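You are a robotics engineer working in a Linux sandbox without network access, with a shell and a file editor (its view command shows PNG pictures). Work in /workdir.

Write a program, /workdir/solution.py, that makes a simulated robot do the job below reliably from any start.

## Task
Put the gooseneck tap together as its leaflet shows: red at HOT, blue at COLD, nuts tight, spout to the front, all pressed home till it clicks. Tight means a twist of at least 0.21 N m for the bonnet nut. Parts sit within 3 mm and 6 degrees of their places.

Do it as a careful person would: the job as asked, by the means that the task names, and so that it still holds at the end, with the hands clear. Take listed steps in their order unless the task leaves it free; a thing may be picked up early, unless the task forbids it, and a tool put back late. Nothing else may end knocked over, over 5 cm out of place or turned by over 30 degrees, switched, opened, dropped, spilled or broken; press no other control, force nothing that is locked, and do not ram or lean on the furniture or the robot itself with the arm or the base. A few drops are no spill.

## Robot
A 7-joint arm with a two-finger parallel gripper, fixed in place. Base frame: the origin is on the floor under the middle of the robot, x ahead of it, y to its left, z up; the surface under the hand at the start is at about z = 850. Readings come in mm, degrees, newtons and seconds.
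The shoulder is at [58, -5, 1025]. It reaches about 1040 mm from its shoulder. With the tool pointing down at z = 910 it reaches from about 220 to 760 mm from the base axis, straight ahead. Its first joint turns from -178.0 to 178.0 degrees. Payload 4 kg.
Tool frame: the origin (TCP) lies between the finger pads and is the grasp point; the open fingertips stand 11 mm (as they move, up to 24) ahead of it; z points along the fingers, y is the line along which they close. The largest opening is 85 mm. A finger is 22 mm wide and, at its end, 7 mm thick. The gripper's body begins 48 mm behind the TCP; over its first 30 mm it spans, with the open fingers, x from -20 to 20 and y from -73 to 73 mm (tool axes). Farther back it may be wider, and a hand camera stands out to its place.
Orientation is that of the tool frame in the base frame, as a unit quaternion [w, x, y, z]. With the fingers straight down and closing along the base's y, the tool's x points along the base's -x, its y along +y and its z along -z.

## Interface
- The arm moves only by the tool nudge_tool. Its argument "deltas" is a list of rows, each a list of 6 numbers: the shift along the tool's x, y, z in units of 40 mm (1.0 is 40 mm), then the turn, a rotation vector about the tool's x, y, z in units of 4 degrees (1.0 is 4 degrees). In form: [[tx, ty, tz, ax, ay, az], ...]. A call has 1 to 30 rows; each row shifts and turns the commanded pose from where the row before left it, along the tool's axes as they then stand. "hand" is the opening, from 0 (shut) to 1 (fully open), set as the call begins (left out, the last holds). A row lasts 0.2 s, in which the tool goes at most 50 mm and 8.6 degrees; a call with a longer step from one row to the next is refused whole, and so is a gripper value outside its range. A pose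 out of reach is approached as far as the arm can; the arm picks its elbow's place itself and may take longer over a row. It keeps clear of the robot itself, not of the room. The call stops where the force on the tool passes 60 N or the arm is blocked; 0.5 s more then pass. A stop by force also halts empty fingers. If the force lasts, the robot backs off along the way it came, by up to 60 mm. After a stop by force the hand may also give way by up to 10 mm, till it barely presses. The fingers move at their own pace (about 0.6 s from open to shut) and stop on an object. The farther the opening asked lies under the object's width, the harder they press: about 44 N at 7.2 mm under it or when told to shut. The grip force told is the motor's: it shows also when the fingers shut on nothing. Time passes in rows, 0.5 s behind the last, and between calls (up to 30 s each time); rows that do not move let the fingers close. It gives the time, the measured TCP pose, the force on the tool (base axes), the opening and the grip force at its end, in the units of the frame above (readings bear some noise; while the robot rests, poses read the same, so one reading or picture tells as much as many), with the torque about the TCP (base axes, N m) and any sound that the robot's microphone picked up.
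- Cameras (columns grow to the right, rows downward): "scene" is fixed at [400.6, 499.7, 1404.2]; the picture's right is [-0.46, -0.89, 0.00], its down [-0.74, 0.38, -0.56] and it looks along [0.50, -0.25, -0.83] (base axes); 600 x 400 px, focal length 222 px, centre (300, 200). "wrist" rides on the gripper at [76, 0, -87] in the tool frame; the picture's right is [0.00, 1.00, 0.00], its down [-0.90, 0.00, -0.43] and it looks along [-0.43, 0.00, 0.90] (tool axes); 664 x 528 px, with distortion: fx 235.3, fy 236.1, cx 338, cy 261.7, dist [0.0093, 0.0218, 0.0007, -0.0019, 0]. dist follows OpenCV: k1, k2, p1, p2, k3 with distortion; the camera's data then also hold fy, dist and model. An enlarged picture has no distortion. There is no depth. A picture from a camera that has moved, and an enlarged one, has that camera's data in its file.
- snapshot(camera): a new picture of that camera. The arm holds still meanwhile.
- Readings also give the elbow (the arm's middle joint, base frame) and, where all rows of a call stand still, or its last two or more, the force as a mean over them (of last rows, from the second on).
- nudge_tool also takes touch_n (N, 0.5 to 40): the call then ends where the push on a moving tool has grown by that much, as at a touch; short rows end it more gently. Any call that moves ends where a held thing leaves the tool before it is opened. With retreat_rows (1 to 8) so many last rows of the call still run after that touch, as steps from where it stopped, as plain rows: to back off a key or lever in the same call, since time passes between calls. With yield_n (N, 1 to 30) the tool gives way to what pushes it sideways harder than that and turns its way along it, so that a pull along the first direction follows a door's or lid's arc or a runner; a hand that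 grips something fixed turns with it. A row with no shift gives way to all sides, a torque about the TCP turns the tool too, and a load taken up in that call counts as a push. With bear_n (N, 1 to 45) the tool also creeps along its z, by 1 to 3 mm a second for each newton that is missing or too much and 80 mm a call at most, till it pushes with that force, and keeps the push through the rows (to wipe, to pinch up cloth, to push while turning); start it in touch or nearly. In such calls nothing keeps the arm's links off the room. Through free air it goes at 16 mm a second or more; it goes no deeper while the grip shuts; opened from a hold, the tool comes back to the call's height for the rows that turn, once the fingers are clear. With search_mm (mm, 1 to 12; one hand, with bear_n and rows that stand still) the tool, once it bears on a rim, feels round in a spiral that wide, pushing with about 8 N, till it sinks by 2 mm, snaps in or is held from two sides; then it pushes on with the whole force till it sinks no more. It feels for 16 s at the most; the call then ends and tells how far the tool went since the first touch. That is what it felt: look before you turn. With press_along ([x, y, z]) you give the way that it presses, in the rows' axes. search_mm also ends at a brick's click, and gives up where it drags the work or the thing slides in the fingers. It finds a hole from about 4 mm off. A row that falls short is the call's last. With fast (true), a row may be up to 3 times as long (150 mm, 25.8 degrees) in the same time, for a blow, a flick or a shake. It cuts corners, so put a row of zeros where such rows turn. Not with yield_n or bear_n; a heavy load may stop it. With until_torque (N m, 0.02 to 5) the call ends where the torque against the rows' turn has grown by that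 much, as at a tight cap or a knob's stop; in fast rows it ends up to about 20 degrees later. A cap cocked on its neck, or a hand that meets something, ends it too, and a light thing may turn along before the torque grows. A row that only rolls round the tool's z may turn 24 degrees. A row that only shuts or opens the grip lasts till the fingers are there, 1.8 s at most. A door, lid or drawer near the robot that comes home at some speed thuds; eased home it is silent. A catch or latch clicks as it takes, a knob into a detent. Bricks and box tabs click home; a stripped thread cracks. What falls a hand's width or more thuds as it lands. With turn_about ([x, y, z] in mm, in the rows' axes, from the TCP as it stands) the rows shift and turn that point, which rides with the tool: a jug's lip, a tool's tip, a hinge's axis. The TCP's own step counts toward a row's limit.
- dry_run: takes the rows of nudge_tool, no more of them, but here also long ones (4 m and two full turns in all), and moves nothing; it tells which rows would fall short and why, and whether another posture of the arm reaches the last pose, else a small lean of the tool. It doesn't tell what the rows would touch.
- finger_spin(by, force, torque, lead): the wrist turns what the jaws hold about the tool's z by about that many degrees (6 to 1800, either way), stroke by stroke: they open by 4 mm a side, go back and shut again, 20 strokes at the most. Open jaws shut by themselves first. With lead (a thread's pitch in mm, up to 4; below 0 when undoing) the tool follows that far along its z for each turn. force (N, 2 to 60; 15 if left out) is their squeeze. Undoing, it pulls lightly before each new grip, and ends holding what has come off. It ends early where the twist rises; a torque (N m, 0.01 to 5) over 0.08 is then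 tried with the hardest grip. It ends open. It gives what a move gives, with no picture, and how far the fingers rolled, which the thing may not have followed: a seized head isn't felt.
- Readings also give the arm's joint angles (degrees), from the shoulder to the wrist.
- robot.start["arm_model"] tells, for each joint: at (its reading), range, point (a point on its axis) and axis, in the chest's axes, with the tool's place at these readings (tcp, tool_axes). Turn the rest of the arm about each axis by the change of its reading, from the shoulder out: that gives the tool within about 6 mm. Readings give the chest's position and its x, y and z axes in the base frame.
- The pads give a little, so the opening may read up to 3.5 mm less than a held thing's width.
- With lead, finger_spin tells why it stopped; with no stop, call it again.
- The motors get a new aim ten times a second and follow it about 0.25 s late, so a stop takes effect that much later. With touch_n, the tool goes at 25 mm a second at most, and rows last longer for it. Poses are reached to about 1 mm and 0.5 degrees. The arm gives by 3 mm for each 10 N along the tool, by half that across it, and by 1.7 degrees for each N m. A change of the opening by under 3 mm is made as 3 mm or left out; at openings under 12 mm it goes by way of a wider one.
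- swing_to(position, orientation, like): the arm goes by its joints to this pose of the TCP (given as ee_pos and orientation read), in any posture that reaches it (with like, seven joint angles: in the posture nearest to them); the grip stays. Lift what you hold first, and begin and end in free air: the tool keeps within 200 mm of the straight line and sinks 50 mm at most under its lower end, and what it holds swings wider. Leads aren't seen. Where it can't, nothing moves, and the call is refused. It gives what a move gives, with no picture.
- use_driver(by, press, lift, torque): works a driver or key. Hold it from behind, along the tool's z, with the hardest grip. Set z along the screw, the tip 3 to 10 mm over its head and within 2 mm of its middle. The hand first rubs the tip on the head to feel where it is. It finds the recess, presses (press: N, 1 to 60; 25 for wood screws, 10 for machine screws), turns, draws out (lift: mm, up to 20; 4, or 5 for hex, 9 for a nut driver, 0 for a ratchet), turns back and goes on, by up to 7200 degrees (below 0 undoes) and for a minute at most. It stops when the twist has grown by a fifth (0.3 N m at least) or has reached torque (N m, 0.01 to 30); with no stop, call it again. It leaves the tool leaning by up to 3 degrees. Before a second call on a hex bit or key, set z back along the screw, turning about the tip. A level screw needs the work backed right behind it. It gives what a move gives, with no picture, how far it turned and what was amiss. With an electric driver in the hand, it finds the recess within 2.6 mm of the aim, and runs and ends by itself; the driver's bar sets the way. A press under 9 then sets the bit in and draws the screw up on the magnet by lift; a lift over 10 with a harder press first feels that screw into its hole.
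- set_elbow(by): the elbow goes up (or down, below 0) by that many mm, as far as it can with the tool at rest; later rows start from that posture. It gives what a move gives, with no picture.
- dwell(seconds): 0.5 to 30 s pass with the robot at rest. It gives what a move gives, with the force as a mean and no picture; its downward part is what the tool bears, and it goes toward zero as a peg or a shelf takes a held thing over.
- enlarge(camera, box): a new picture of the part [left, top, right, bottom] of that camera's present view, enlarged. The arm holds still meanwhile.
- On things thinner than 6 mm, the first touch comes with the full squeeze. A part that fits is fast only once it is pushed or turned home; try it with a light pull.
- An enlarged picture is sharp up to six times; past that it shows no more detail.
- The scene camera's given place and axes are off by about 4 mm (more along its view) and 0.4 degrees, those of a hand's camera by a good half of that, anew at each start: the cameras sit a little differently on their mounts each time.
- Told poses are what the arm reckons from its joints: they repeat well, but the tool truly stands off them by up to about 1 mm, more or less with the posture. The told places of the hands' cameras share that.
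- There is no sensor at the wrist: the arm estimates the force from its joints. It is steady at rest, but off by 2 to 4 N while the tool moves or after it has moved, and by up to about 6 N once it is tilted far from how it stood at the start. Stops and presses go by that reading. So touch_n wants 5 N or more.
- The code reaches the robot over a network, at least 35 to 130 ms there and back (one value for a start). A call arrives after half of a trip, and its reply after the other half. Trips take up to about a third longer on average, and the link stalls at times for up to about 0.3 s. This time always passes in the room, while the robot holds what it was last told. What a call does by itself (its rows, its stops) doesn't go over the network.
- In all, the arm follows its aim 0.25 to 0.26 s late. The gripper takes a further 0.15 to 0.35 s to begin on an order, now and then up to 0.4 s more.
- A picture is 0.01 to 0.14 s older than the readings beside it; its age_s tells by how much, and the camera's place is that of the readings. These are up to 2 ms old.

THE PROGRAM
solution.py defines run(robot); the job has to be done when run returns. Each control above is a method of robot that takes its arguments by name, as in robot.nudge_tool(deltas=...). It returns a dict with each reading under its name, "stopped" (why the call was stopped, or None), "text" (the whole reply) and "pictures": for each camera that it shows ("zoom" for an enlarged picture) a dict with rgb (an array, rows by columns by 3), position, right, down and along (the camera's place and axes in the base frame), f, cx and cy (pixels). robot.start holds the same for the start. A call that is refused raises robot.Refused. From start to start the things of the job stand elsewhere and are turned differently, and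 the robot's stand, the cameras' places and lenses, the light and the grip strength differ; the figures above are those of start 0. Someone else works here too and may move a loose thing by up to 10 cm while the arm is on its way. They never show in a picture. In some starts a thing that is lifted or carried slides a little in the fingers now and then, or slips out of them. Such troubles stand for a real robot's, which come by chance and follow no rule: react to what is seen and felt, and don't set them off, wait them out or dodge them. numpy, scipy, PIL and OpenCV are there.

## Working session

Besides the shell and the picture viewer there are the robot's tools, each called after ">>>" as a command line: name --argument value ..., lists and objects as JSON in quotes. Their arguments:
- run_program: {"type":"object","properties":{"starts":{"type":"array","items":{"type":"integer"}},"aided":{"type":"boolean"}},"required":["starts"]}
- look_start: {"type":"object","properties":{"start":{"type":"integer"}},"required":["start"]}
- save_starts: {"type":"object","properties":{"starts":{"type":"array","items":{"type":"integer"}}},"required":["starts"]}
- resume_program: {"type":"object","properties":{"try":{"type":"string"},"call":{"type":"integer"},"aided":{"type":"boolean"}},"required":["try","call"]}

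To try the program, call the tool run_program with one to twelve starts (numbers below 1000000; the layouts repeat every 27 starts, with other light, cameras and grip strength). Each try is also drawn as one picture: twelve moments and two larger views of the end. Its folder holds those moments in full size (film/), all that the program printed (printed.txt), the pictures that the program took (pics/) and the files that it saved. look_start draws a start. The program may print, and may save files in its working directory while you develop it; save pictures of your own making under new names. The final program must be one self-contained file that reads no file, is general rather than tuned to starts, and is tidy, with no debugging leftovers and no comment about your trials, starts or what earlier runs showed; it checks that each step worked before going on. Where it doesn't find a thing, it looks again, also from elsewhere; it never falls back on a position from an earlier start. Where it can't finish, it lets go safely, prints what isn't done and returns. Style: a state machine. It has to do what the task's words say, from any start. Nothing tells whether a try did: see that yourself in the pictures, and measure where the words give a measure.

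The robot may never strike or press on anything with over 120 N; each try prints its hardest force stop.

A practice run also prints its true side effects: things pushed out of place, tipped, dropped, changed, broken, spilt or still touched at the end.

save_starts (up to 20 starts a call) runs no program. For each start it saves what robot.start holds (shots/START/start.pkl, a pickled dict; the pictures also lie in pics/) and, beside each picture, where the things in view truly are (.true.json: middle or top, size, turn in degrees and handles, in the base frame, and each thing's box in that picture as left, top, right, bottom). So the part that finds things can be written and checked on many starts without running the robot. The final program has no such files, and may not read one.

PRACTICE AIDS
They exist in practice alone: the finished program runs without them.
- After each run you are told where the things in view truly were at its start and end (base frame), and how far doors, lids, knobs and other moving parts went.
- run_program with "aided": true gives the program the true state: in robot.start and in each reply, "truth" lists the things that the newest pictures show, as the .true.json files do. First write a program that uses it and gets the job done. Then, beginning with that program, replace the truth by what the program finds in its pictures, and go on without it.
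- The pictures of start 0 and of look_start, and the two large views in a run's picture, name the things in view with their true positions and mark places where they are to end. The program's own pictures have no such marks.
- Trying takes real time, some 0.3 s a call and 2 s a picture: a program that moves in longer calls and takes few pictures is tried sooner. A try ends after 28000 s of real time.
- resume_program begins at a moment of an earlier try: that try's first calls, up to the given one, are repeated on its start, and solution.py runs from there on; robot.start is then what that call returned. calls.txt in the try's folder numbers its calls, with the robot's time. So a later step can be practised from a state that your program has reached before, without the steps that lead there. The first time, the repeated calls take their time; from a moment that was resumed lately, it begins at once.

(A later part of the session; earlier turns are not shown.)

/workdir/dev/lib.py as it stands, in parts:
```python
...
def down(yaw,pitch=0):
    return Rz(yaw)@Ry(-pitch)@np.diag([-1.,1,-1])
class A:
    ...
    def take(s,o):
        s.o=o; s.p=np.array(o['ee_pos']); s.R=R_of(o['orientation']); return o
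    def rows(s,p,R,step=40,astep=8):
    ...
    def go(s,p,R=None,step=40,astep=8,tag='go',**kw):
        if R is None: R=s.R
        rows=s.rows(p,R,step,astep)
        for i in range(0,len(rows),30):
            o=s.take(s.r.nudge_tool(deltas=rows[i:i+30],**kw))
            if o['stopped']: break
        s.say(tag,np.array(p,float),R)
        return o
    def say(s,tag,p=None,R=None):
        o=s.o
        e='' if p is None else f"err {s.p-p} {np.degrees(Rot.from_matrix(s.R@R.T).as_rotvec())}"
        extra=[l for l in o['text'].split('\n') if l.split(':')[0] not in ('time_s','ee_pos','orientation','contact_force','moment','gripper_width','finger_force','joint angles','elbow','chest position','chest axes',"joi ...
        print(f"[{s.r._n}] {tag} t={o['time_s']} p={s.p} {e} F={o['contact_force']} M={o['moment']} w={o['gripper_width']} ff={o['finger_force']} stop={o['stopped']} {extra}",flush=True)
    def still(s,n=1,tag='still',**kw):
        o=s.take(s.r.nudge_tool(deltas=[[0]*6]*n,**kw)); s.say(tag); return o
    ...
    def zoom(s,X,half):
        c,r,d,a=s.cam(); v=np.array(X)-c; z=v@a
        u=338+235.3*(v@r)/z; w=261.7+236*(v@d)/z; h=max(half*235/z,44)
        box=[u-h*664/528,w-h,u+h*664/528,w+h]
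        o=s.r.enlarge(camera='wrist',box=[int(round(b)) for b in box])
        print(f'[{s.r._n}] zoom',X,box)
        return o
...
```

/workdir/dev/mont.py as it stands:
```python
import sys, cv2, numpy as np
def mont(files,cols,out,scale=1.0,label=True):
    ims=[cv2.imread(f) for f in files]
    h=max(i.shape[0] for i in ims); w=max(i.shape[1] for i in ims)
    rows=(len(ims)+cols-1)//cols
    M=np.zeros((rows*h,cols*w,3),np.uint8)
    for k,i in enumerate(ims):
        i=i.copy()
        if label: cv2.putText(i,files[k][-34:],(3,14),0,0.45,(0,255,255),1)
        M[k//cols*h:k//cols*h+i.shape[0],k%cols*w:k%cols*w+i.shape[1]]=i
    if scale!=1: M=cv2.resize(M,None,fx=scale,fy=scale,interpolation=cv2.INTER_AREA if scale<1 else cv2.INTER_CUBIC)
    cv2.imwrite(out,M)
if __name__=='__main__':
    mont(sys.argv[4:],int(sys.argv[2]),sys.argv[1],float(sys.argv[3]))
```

View /workdir/dev/m1.png

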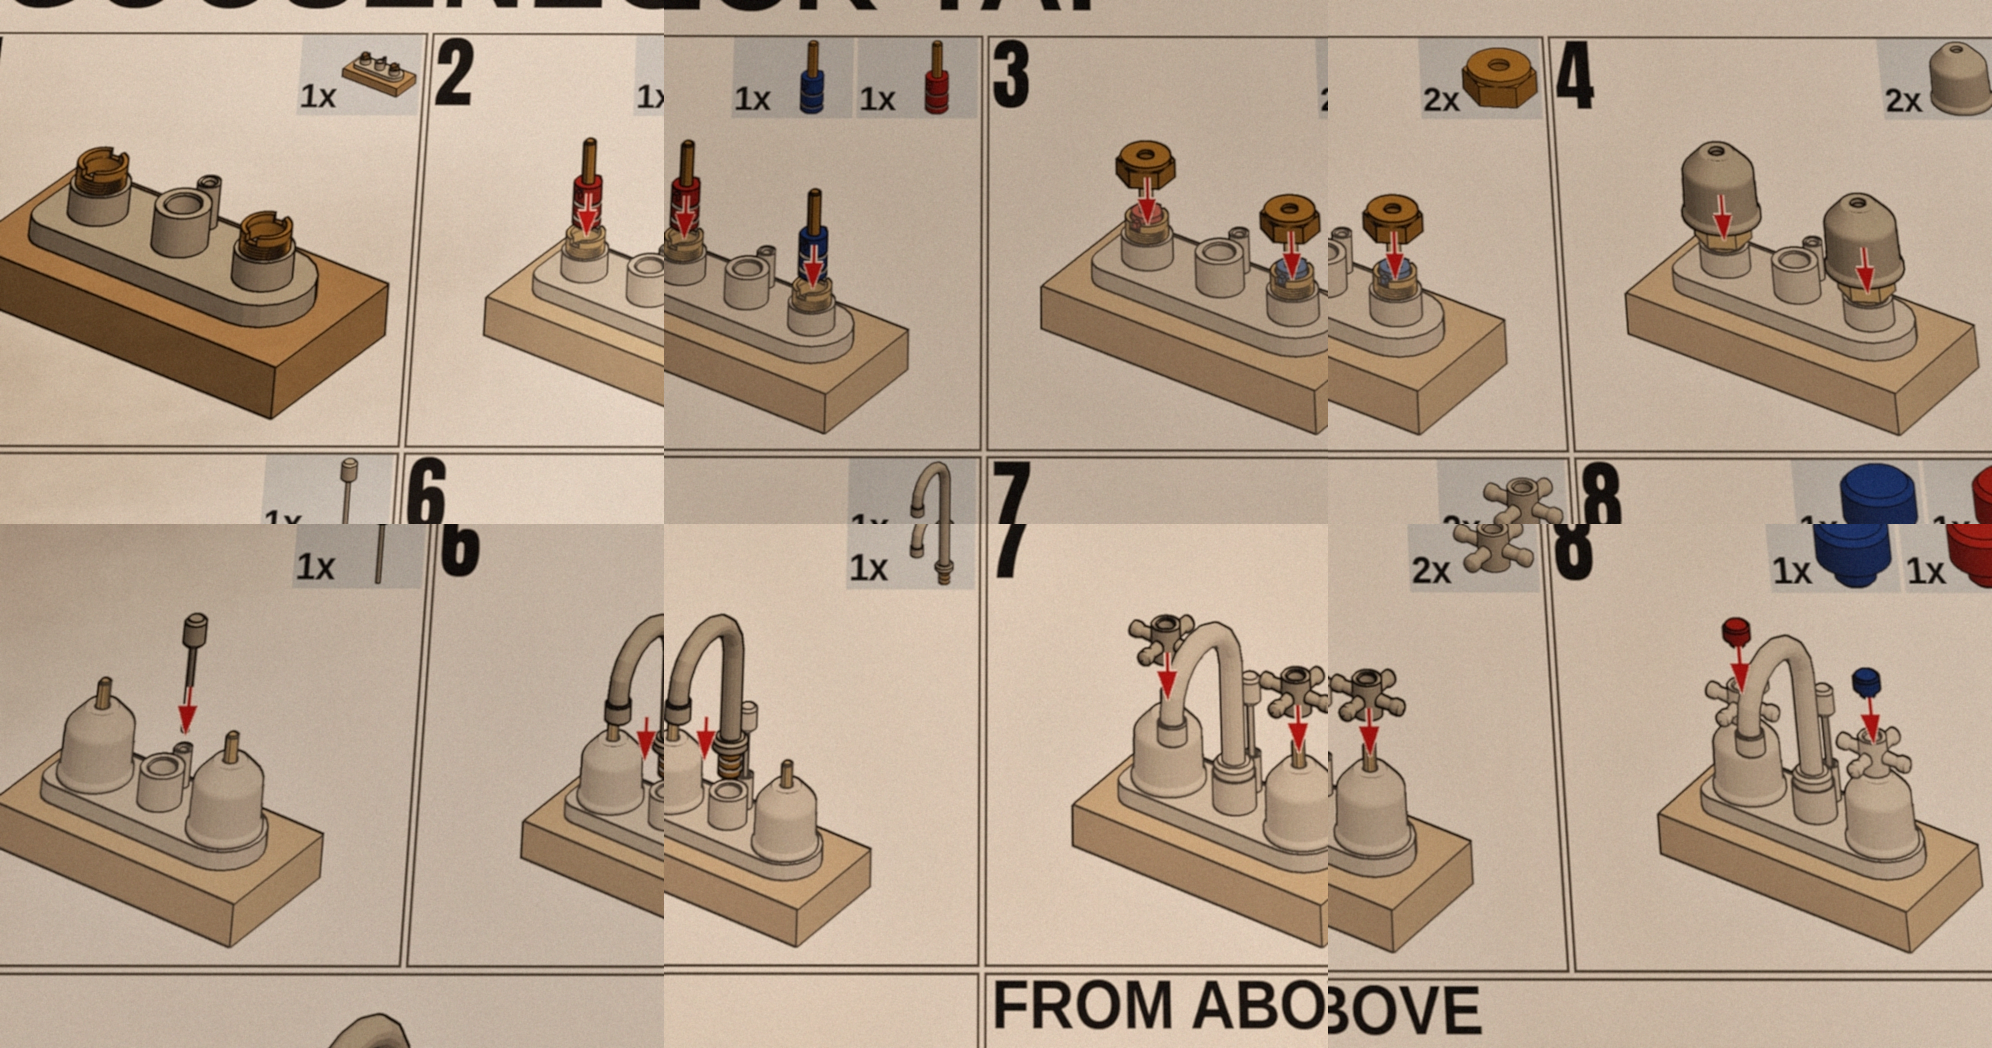

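View /workdir/dev/m2.png

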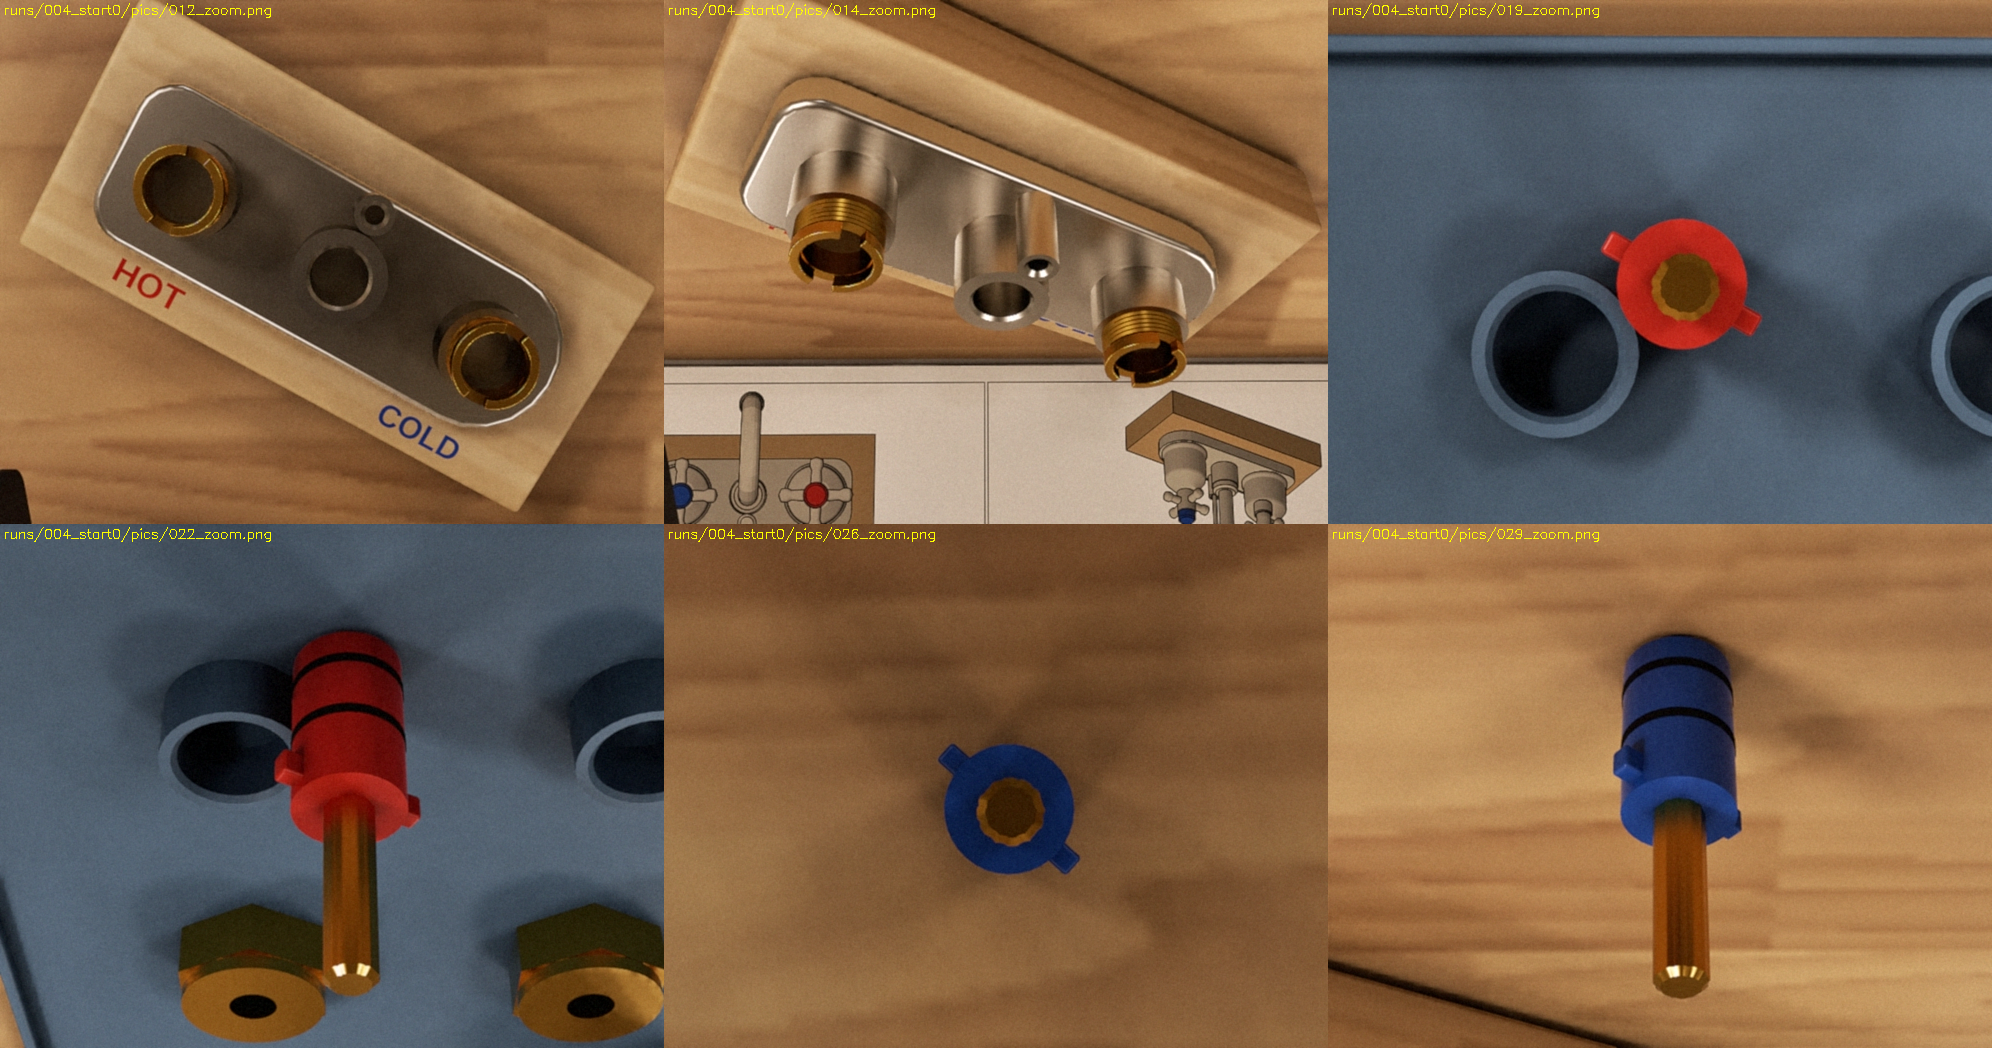

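View /workdir/dev/m3.png

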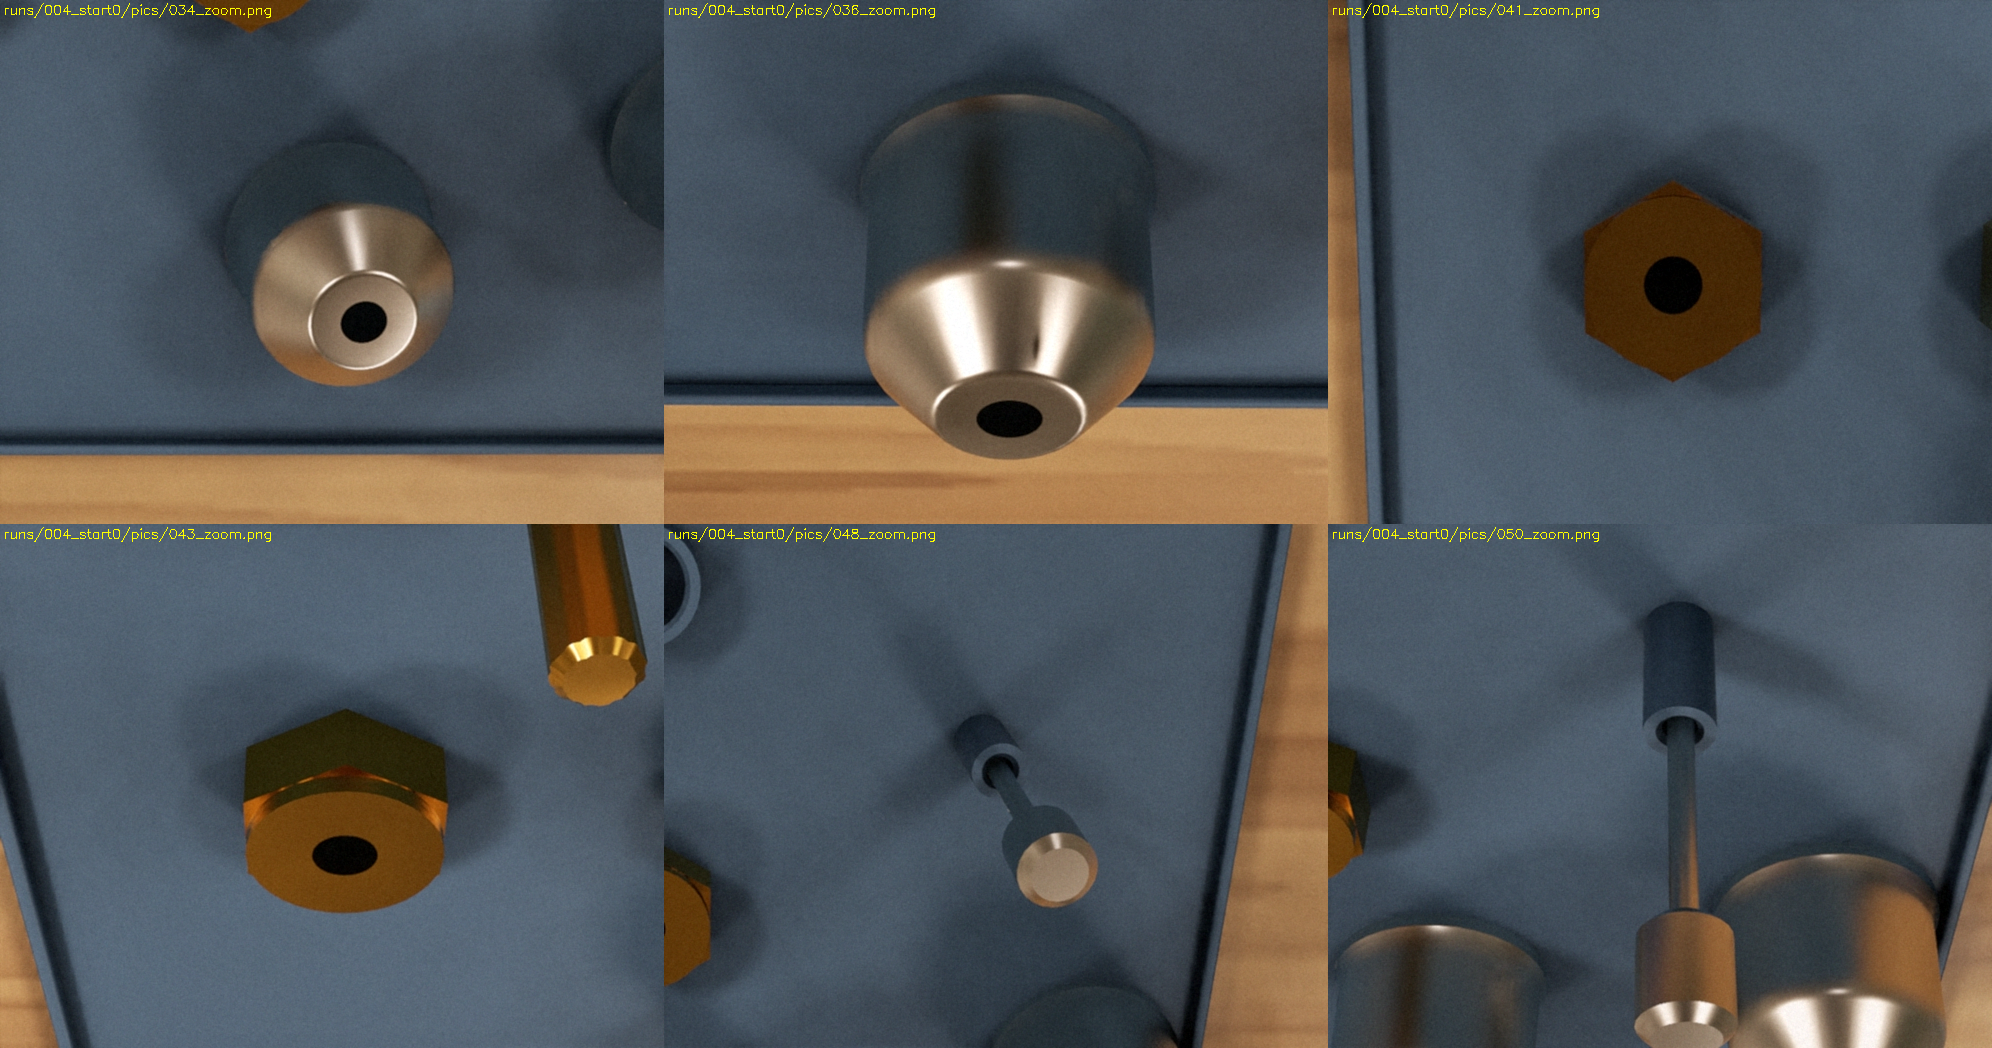

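View /workdir/dev/m4.png

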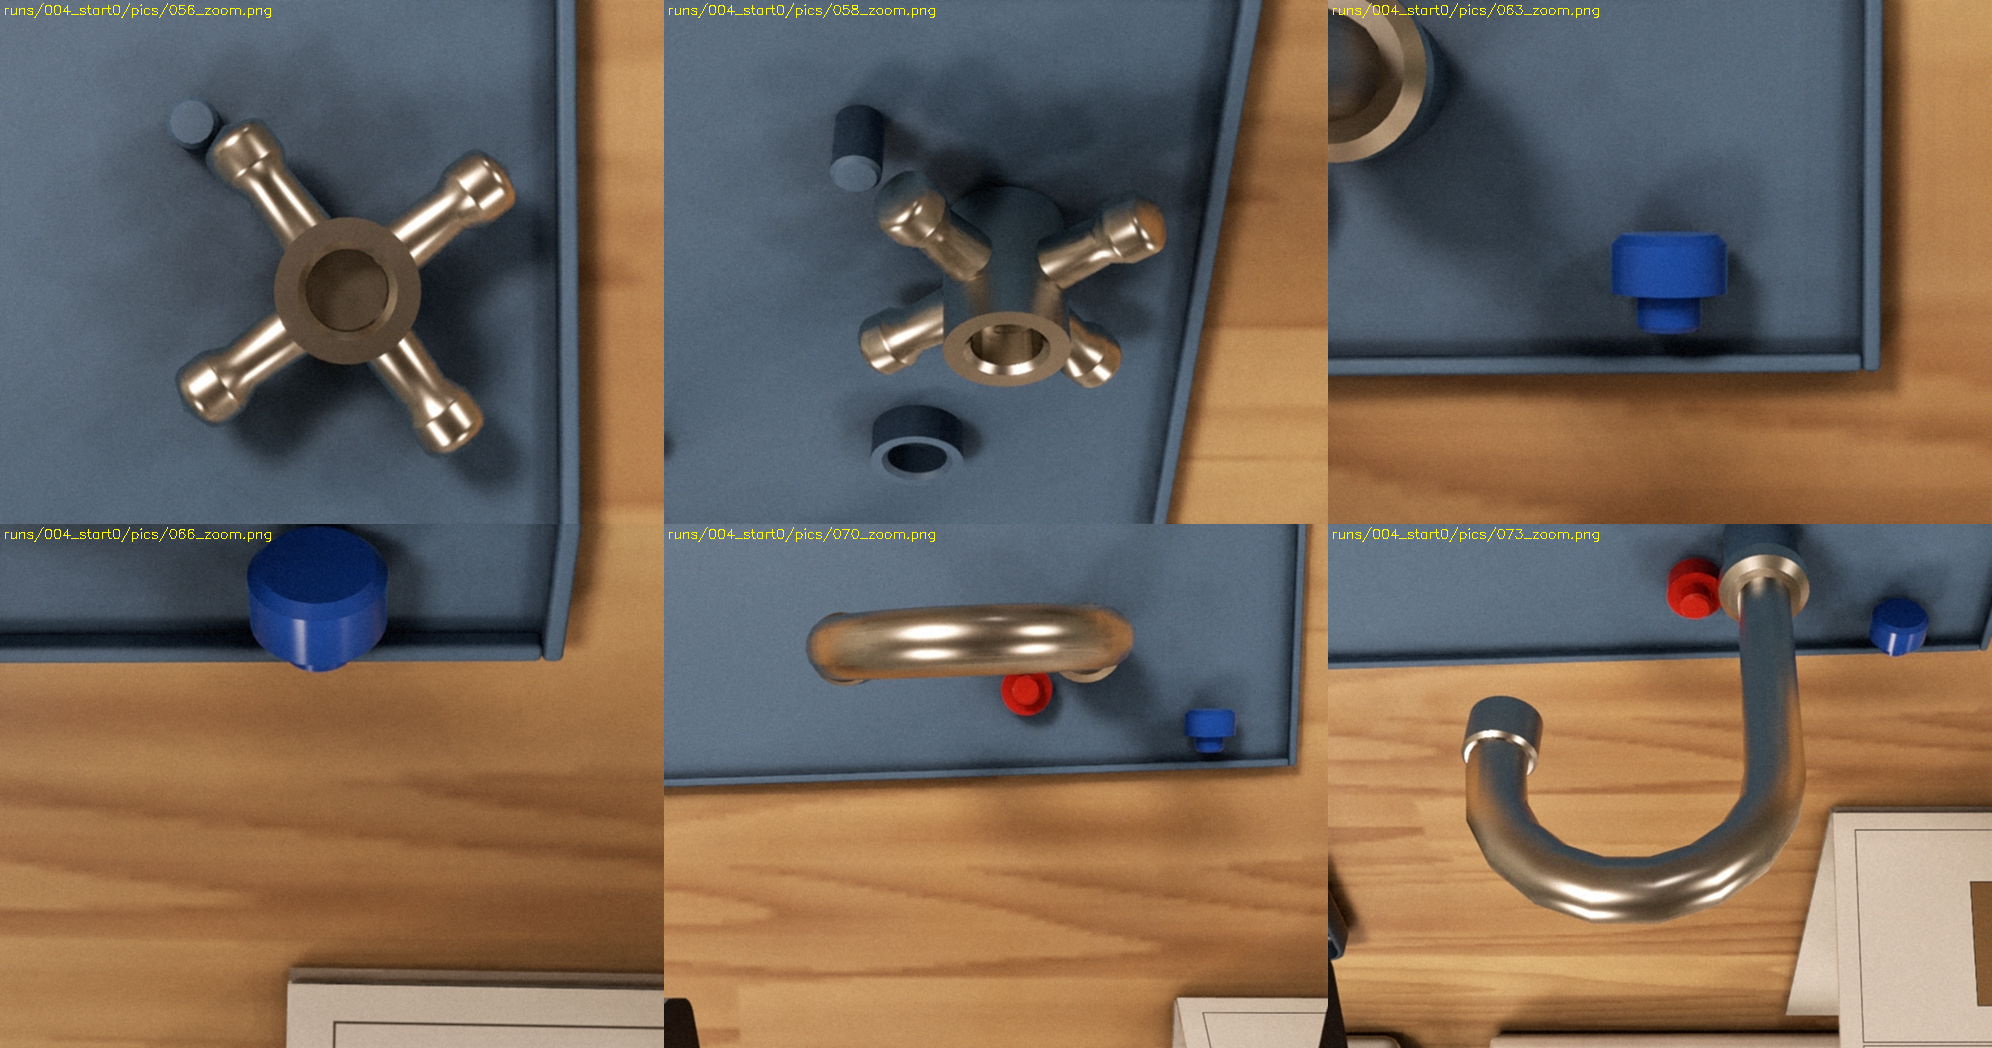

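```bash
cd /workdir; cat > solution.py <<'E'
import sys; sys.path.insert(0,'/workdir/dev')
from lib import *
def szoom(a,X,half):
    c=a.r.start['pictures']['scene']; v=np.array(X)-c['position']; z=v@c['along']
    u=c['cx']+c['f']*(v@c['right'])/z; w=c['cy']+c['f']*(v@c['down'])/z; h=half*c['f']/z
    a.r.enlarge(camera='scene',box=[int(u-1.5*h),int(w-h),int(u+1.5*h),int(w+h)])
def run(robot):
    a=A(robot)
    a.go([450,200,1080],down(0))
    for i in range(3): a.still()
    for i in range(4): a.go([450,200,1080],down(0))
    for i in range(6):
        a.take(robot.nudge_tool(deltas=[[0.2/40,0,0,0,0,0]])); a.say('x .2')
    for i in range(4):
        a.take(robot.nudge_tool(deltas=[[0,1/40,0,0,0,0]])); a.say('y 1')
    for i in range(4):
        a.take(robot.nudge_tool(deltas=[[0,0,10/40,0,0,0]])); a.say('z 10')
    for i in range(4):
        a.take(robot.nudge_tool(deltas=[[0,0,-10/40,0,0,0]]+[[0]*6]*3)); a.say('z -10')
    a.take(robot.dwell(seconds=2)); a.say('dwell')
    print(robot.dry_run(deltas=a.rows([700,500,900],down(0),400,80)))
    print(robot.dry_run(deltas=a.rows([500,300,900],down(0),400,80)))
    # gripper seen from the scene camera
    a.go([520,330,1150],down(-27))
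    for yaw,hand in ((-27,1),(-27,0.2),(63,0.2),(63,1)):
        a.go([520,330,1150],down(yaw),hand=hand)
        a.still(3)
        szoom(a,a.p+[0,0,90],130)
    for h in (1,0.6,0.35,0.2,0.1,0.0):
        a.still(6,hand=h)
        robot.enlarge(camera='wrist',box=[228,240,448,415])
E
```

```text
(no output)
```

>>> run_program --starts '[0]'

```text
start 0: the program ran to its end; ended at 54 s after 54 calls; force stops 0; side effects: none; picture: runs/005_start0/film.png
truly, at the start (base frame, mm): tap body middle [548.0, 195.0, 885.0], turned 61.0 degrees; hot cartridge middle [414.0, 434.0, 886.0], turned 151.0 degrees; bell cover middle [568.0, 507.0, 877.0], turned 155.0 degrees; cold cartridge middle [398.0, 247.0, 881.0], turned 138.0 degrees; bell cover middle [543.0, 592.0, 877.0], turned 67.0 degrees; drain pull rod middle [461.0, 560.0, 894.0], turned -90.0 degrees; bonnet nut middle [500.0, 415.0, 862.0], turned -90.0 degrees; cross handle middle [449.0, -11.0, 867.0], turned -143.0 degrees; bonnet nut middle [500.0, 485.0, 862.0], turned -90.0 degrees; cross handle middle [363.0, -128.0, 863.0], turned -21.0 degrees; cold button middle [608.0, -10.0, 864.0], turned 90.0 degrees; gooseneck spout middle [576.0, -91.0, 924.0], turned 0.0 degrees; tap trim tray middle [498.0, -107.0, 863.0], turned -90.0 degrees; gooseneck tap leaflet middle [765.0, 190.0, 983.0], turned -90.0 degrees
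truly, at the end (base frame, mm): tap body middle [548.0, 195.0, 885.0], turned 61.0 degrees; hot cartridge middle [414.0, 434.0, 886.0], turned 151.0 degrees; bell cover middle [568.0, 507.0, 877.0], turned 155.0 degrees; cold cartridge middle [398.0, 247.0, 881.0], turned 138.0 degrees; bell cover middle [543.0, 592.0, 877.0], turned 67.0 degrees; drain pull rod middle [461.0, 560.0, 894.0], turned -90.0 degrees; bonnet nut middle [500.0, 415.0, 862.0], turned -90.0 degrees; cross handle middle [449.0, -11.0, 867.0], turned -143.0 degrees; bonnet nut middle [500.0, 485.0, 862.0], turned -90.0 degrees; cross handle middle [363.0, -128.0, 863.0], turned -21.0 degrees; cold button middle [608.0, -10.0, 864.0], turned 90.0 degrees; gooseneck spout middle [576.0, -91.0, 924.0], turned 0.0 degrees; tap parts tray middle [500.0, 490.0, 864.0], turned -90.0 degrees; gooseneck tap leaflet middle [765.0, 190.0, 983.0], turned -90.0 degrees
reach': '', 'pictures': {}}
[31] go t=28.4 p=[ 520.8  330.2 1148.8] err [ 0.8  0.2 -1.2] [-0.17  0.28 -0.07] F=[0.6, -1.4, 0.1] M=[0.26, 0.03, -0.04] w=85.2 ff=0.0 stop=None []
[32] go t=29.2 p=[ 520.1  330.8 1150.9] err [0.1 0.8 0.9] [-0.22  0.05  0.04] F=[0.1, -0.8, -0.9] M=[0.16, -0.12, -0.01] w=85.2 ff=0.0 stop=None []
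[33] still t=30.4 p=[ 520.1  330.7 1151. ]  F=[0.1, -0.8, -0.9] M=[0.15, -0.11, 0.0] w=85.2 ff=0.0 stop=None ['mean force: [0.09, -0.8, -0.81]']
[35] go t=31.8 p=[ 519.7  329.4 1149.3] err [-0.3 -0.6 -0.7] [ 0.28 -0.3   0.07] F=[0.1, 0.0, -0.4] M=[0.06, -0.1, 0.05] w=17.3 ff=0.0 stop=None []
[36] still t=33.0 p=[ 519.7  329.4 1149.3]  F=[0.1, 0.0, -0.4] M=[0.08, -0.11, 0.07] w=17.3 ff=0.0 stop=None ['mean force: [0.1, 0.0, -0.37]']
[38] go t=36.2 p=[ 518.7  329.5 1148.7] err [-1.3 -0.5 -1.3] [  0.18  -0.29 -15.35] F=[0.7, 0.3, 1.4] M=[0.05, 0.04, -0.07] w=17.3 ff=0.0 stop=None ['out of reach, approached as far as the arm can: row 11 (row 11: joint 6, 7 at its end (1 is at the shoulder); short by 2.0 mm and 8.0 degrees)']
[39] still t=37.4 p=[ 518.6  329.3 1149.3]  F=[0.3, 0.3, 1.2] M=[0.03, 0.01, -0.15] w=17.3 ff=0.2 stop=None ['mean force: [0.33, 0.31, 1.19]']
[41] go t=38.9 p=[ 517.6  328.9 1148.5] err [-2.4 -1.1 -1.5] [  0.3   -0.49 -14.07] F=[0.0, 0.1, 1.8] M=[0.08, -0.14, -0.03] w=84.7 ff=0.0 stop=None ['out of reach, approached as far as the arm can: row 1 (row 1: joint 6, 7 at its end (1 is at the shoulder); short by 2.0 mm and 6.0 degrees)']
[42] still t=40.1 p=[ 517.6  328.9 1148.5]  F=[0.0, 0.0, 1.7] M=[0.07, -0.14, -0.03] w=84.7 ff=0.1 stop=None ['mean force: [0.07, 0.05, 1.77]']
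[44] still t=42.0 p=[ 517.6  328.9 1148.5]  F=[0.2, 0.1, 1.7] M=[0.09, -0.12, -0.03] w=84.7 ff=0.1 stop=None ['mean force: [0.07, 0.04, 1.77]']
[46] still t=44.6 p=[ 517.6  328.9 1148.5]  F=[0.1, 0.0, 1.7] M=[0.09, -0.14, -0.04] w=50.9 ff=0.1 stop=None ['mean force: [0.07, 0.03, 1.75]']
[48] still t=46.9 p=[ 517.6  328.9 1148.5]  F=[0.1, 0.0, 1.8] M=[0.08, -0.14, -0.03] w=30.0 ff=0.2 stop=None ['mean force: [0.06, 0.05, 1.77]']
[50] still t=49.2 p=[ 517.6  328.9 1148.5]  F=[0.0, 0.0, 1.7] M=[0.09, -0.17, -0.05] w=16.8 ff=0.0 stop=None ['mean force: [0.06, 0.04, 1.76]']
[52] still t=51.7 p=[ 517.6  328.9 1148.5]  F=[0.1, 0.0, 1.7] M=[0.09, -0.15, -0.03] w=7.9 ff=0.0 stop=None ['mean force: [0.05, 0.03, 1.77]']
[54] still t=54.0 p=[ 517.6  328.9 1148.5]  F=[0.1, 0.0, 1.7] M=[0.09, -0.14, -0.03] w=0.0 ff=35.1 stop=None ['mean force: [0.06, 0.03, 1.76]']
```

```bash
cd /workdir; head -33 runs/005_start0/printed.txt | cut -c1-700; python3 - <<'E'
import sys; sys.path.insert(0,'dev')
import glob,cv2
from mont import mont
f=sorted(glob.glob('runs/005_start0/pics/*zoom.png'))
mont(f[:4],2,'dev/m1.png',1.3)
mont(f[4:],3,'dev/m2.png',0.8)
E
```

```text
[2] go t=1.4 p=[ 449.8  200.2 1079.5] err [-0.2  0.2 -0.5] [-0.23  0.    0.  ] F=[0.8, -0.2, 0.7] M=[-0.07, 0.0, -0.05] w=85.2 ff=0.0 stop=None []
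[3] still t=2.1 p=[ 449.7  199.8 1079.7]  F=[0.9, -0.2, 0.6] M=[-0.07, 0.02, -0.05] w=85.2 ff=0.0 stop=None ['mean force: [0.81, -0.23, 0.59]']
[4] still t=3.0 p=[ 449.7  199.8 1079.7]  F=[0.9, -0.3, 0.6] M=[-0.07, 0.01, -0.06] w=85.2 ff=0.1 stop=None ['mean force: [0.81, -0.23, 0.59]']
[5] still t=3.8 p=[ 449.7  199.8 1079.6]  F=[0.8, -0.2, 0.6] M=[-0.08, 0.01, -0.05] w=85.2 ff=0.0 stop=None ['mean force: [0.81, -0.22, 0.6]']
[6] go t=4.6 p=[ 449.7  199.8 1079.7] err [-0.3 -0.2 -0.3] [-0.11  0.    0.  ] F=[0.8, -0.2, 0.6] M=[-0.07, 0.01, -0.05] w=85.2 ff=0.1 stop=None []
[7] go t=5.4 p=[ 450.7  200.2 1080.3] err [0.7 0.2 0.3] [-0.11  0.    0.  ] F=[0.8, -0.4, 1.0] M=[-0.01, 0.03, -0.12] w=85.2 ff=0.2 stop=None []
[8] go t=6.2 p=[ 449.7  199.5 1080.4] err [-0.3 -0.5  0.4] [0.34 0.23 0.  ] F=[1.4, 0.1, 1.1] M=[-0.07, 0.15, -0.02] w=85.2 ff=0.1 stop=None []
[9] go t=7.0 p=[ 449.9  200.5 1079.6] err [-0.1  0.5 -0.4] [ 0.11 -0.34  0.  ] F=[1.6, -0.6, 0.6] M=[0.05, 0.21, -0.09] w=85.2 ff=0.0 stop=None []
[10] x .2 t=7.8 p=[ 450.   200.6 1079.6]  F=[1.5, -0.5, 0.6] M=[0.03, 0.21, -0.09] w=85.2 ff=0.0 stop=None []
[11] x .2 t=8.6 p=[ 450.   200.6 1079.6]  F=[1.6, -0.5, 0.5] M=[0.04, 0.22, -0.08] w=85.2 ff=0.1 stop=None []
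[12] x .2 t=9.4 p=[ 450.   200.6 1079.6]  F=[1.5, -0.5, 0.5] M=[0.02, 0.21, -0.08] w=85.2 ff=0.1 stop=None []
[13] x .2 t=10.2 p=[ 450.   200.6 1079.6]  F=[1.6, -0.5, 0.5] M=[0.04, 0.2, -0.09] w=85.2 ff=0.0 stop=None []
[14] x .2 t=11.0 p=[ 450.   200.6 1079.6]  F=[1.6, -0.6, 0.5] M=[0.03, 0.2, -0.09] w=85.2 ff=0.0 stop=None []
[15] x .2 t=11.8 p=[ 450.   200.6 1079.6]  F=[1.6, -0.6, 0.6] M=[0.03, 0.21, -0.07] w=85.2 ff=0.0 stop=None []
[16] y 1 t=12.6 p=[ 449.   201.  1079.5]  F=[1.5, -0.2, 0.2] M=[-0.02, 0.11, -0.14] w=85.2 ff=0.0 stop=None []
[17] y 1 t=13.4 p=[ 449.4  201.8 1079.7]  F=[0.6, -0.1, 0.1] M=[0.03, 0.05, -0.04] w=85.2 ff=0.0 stop=None []
[18] y 1 t=14.2 p=[ 448.8  203.4 1079.5]  F=[0.7, 0.6, -0.2] M=[-0.09, 0.1, -0.1] w=85.2 ff=0.2 stop=None []
[19] y 1 t=15.0 p=[ 449.7  204.5 1079.4]  F=[0.8, 1.0, -0.6] M=[-0.2, 0.16, -0.06] w=85.2 ff=0.1 stop=None []
[20] z 10 t=15.8 p=[ 448.9  204.7 1069.4]  F=[0.3, 0.6, 0.3] M=[-0.01, -0.13, 0.12] w=85.2 ff=0.2 stop=None []
[21] z 10 t=16.6 p=[ 449.1  204.7 1059.4]  F=[-0.1, -1.7, 0.9] M=[0.35, -0.03, 0.21] w=85.2 ff=0.0 stop=None []
[22] z 10 t=17.4 p=[ 448.7  204.3 1049.6]  F=[0.5, -1.2, 2.5] M=[0.27, 0.13, 0.1] w=85.2 ff=0.0 stop=None []
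[23] z 10 t=18.2 p=[ 448.7  204.3 1039.5]  F=[-0.2, -1.4, 0.8] M=[0.25, -0.2, 0.17] w=85.2 ff=0.0 stop=None []
[24] z -10 t=19.6 p=[ 448.7  204.5 1049.9]  F=[-0.3, 0.0, 0.2] M=[0.01, -0.15, -0.02] w=85.2 ff=0.2 stop=None ['mean force: [-0.35, 0.0, 0.32]']
[25] z -10 t=21.0 p=[ 448.9  204.9 1059.9]  F=[-0.5, 0.0, -0.6] M=[0.07, -0.05, -0.16] w=85.2 ff=0.0 stop=None ['mean force: [-0.47, -0.04, -0.31]']
[26] z -10 t=22.4 p=[ 449.   204.5 1070.2]  F=[0.3, -1.2, 0.9] M=[0.26, 0.04, -0.08] w=85.2 ff=0.0 stop=None ['mean force: [0.43, -1.14, 0.99]']
[27] z -10 t=23.8 p=[ 448.8  204.4 1079.7]  F=[1.8, -1.6, 0.5] M=[0.41, 0.23, -0.14] w=85.2 ff=0.0 stop=None ['mean force: [1.66, -1.65, 0.72]']
[28] dwell t=26.4 p=[ 448.8  204.3 1079.6]  F=[1.7, -1.6, 0.5] M=[0.4, 0.22, -0.13] w=85.2 ff=0.0 stop=None ['mean force: [1.8, -1.63, 0.51]']
{'stopped': None, 'text': 'would fall short: row 2 (row 2: joint 4 at its end (1 is at the shoulder); short by 130.0 mm and 0.0 degrees; no clear posture reaches the last pose from here; it does with the tool turned by [21.0, -21.0, 0.0] degrees about the base axes)', 'would fall short': 'row 2 (row 2: joint 4 at its end (1 is at the shoulder); short by 130.0 mm and 0.0 degrees; no clear posture reaches the last pose from here; it does with the tool turned by [21.0, -21.0, 0.0] degrees about the base axes)', 'pictures': {}}
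{'stopped': None, 'text': 'every row is in reach', 'every row is in reach': '', 'pictures': {}}
[31] go t=28.4 p=[ 520.8  330.2 1148.8] err [ 0.8  0.2 -1.2] [-0.17  0.28 -0.07] F=[0.6, -1.4, 0.1] M=[0.26, 0.03, -0.04] w=85.2 ff=0.0 stop=None []
[32] go t=29.2 p=[ 520.1  330.8 1150.9] err [0.1 0.8 0.9] [-0.22  0.05  0.04] F=[0.1, -0.8, -0.9] M=[0.16, -0.12, -0.01] w=85.2 ff=0.0 stop=None []
[33] still t=30.4 p=[ 520.1  330.7 1151. ]  F=[0.1, -0.8, -0.9] M=[0.15, -0.11, 0.0] w=85.2 ff=0.0 stop=None ['mean force: [0.09, -0.8, -0.81]']
[35] go t=31.8 p=[ 519.7  329.4 1149.3] err [-0.3 -0.6 -0.7] [ 0.28 -0.3   0.07] F=[0.1, 0.0, -0.4] M=[0.06, -0.1, 0.05] w=17.3 ff=0.0 stop=None []
```

View /workdir/dev/m1.png

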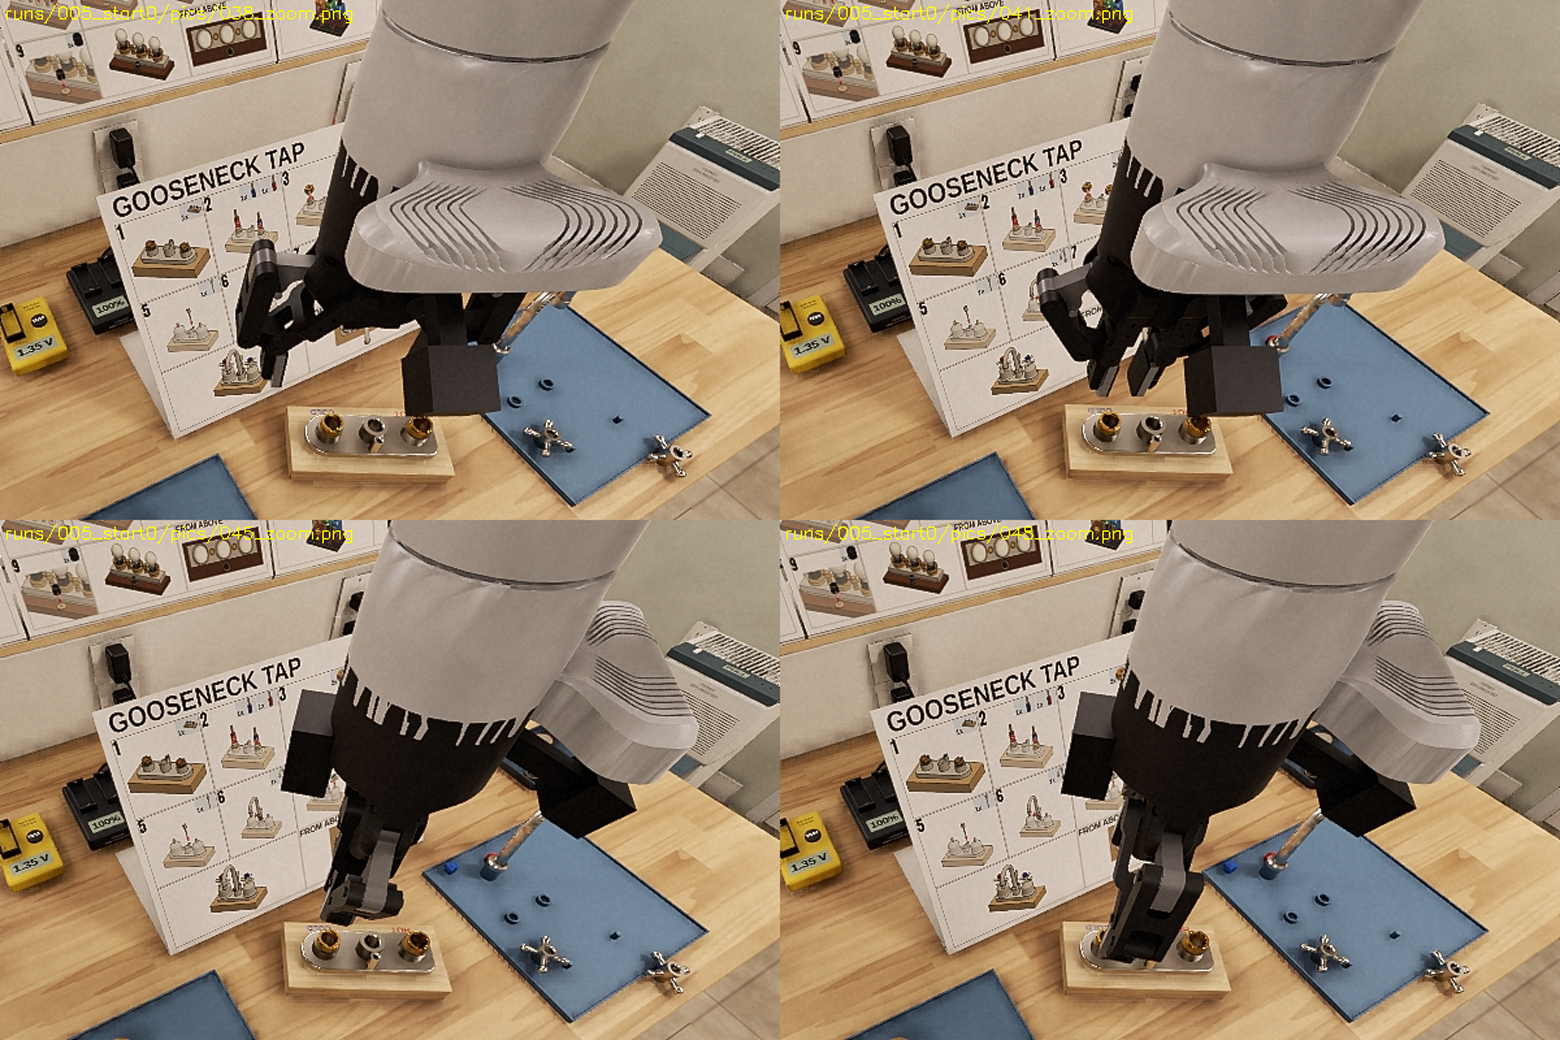

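View /workdir/dev/m2.png

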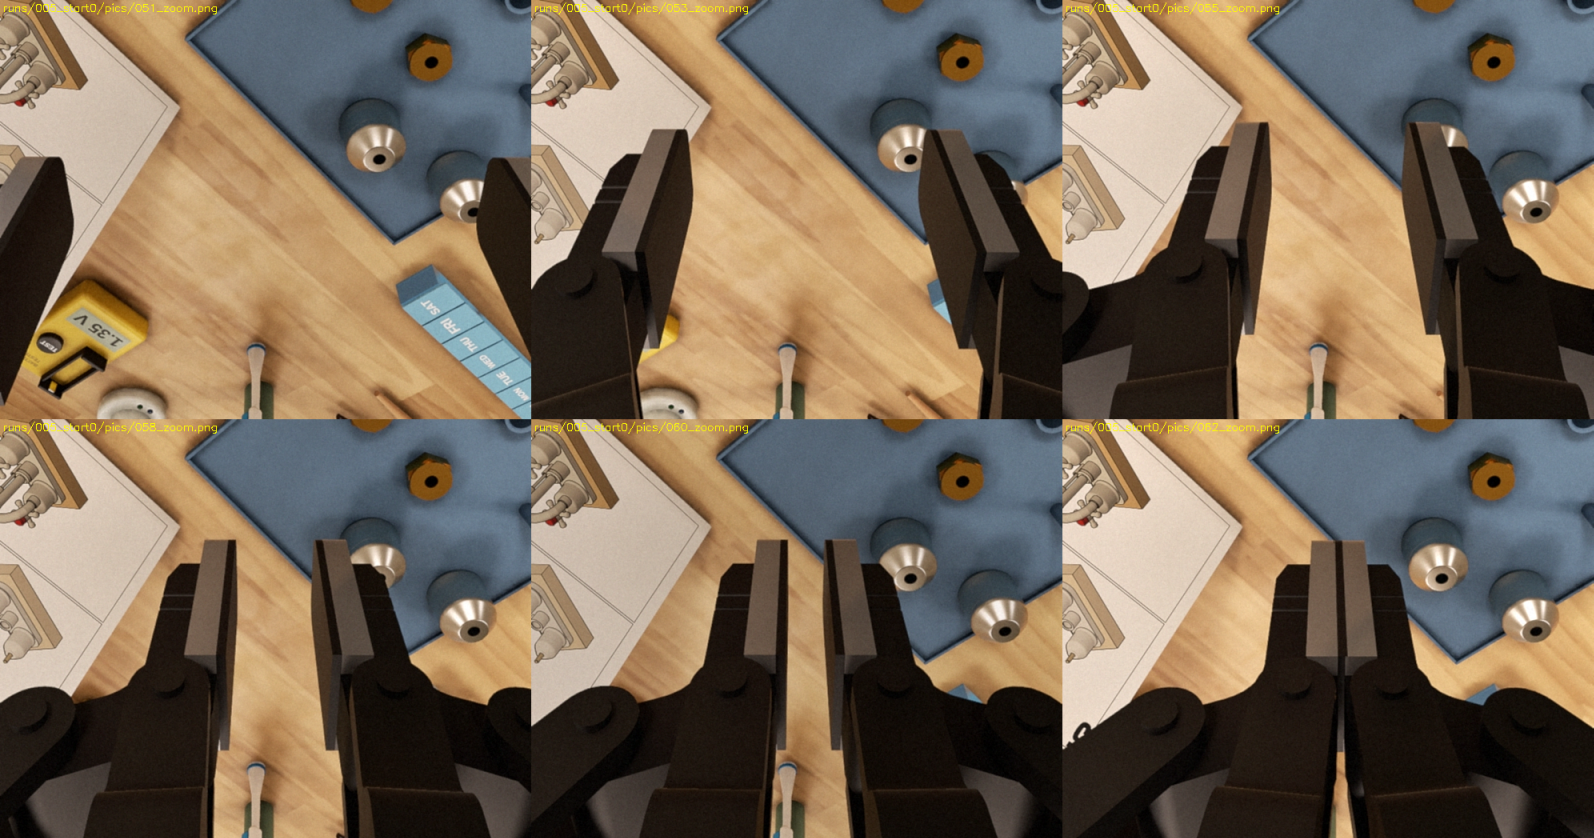

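```bash
cd /workdir; ls . dev runs; python3 - <<'E'
import json,pickle,cv2,numpy as np
ims=[]
for s in range(27):
    for cam in ('wrist','scene'):
        a=json.load(open(f'/workdir/shots/{s}/pics/000_{cam}.true.json'))['things']
        for t in a:
            if 'button' in t['name'] and cam=='wrist':
                im=pickle.load(open(f'/workdir/shots/{s}/start.pkl','rb'))['pictures'][cam]['rgb'][...,::-1]
                l,tp,r,b=t['box']; u=(l+r)//2; v=(tp+b)//2
                if 16<u<648 and 16<v<500:
                    c=cv2.resize(im[v-16:v+16,u-16:u+16],(192,192),interpolation=cv2.INTER_CUBIC)
                    cv2.putText(c,f"s{s} t{t['tilt']} z{t['centre'][2]:.0f}",(2,14),0,.5,(0,255,255),1)
                    ims.append(c)
while len(ims)%9: ims.append(ims[0]*0)
cv2.imwrite('dev/m1.png',np.vstack([np.hstack(ims[i:i+9]) for i in range(0,len(ims),9)]))
E
```

```text
.:
dev
pics
runs
shots
solution.py
start0

dev:
__pycache__
lib.py
m1.png
m2.png
m3.png
m4.png
mont.py

runs:
003_start0
004_start0
005_start0Traceback (most recent call last):
  File "<stdin>", line 9, in <module>
KeyError: 'box'
```

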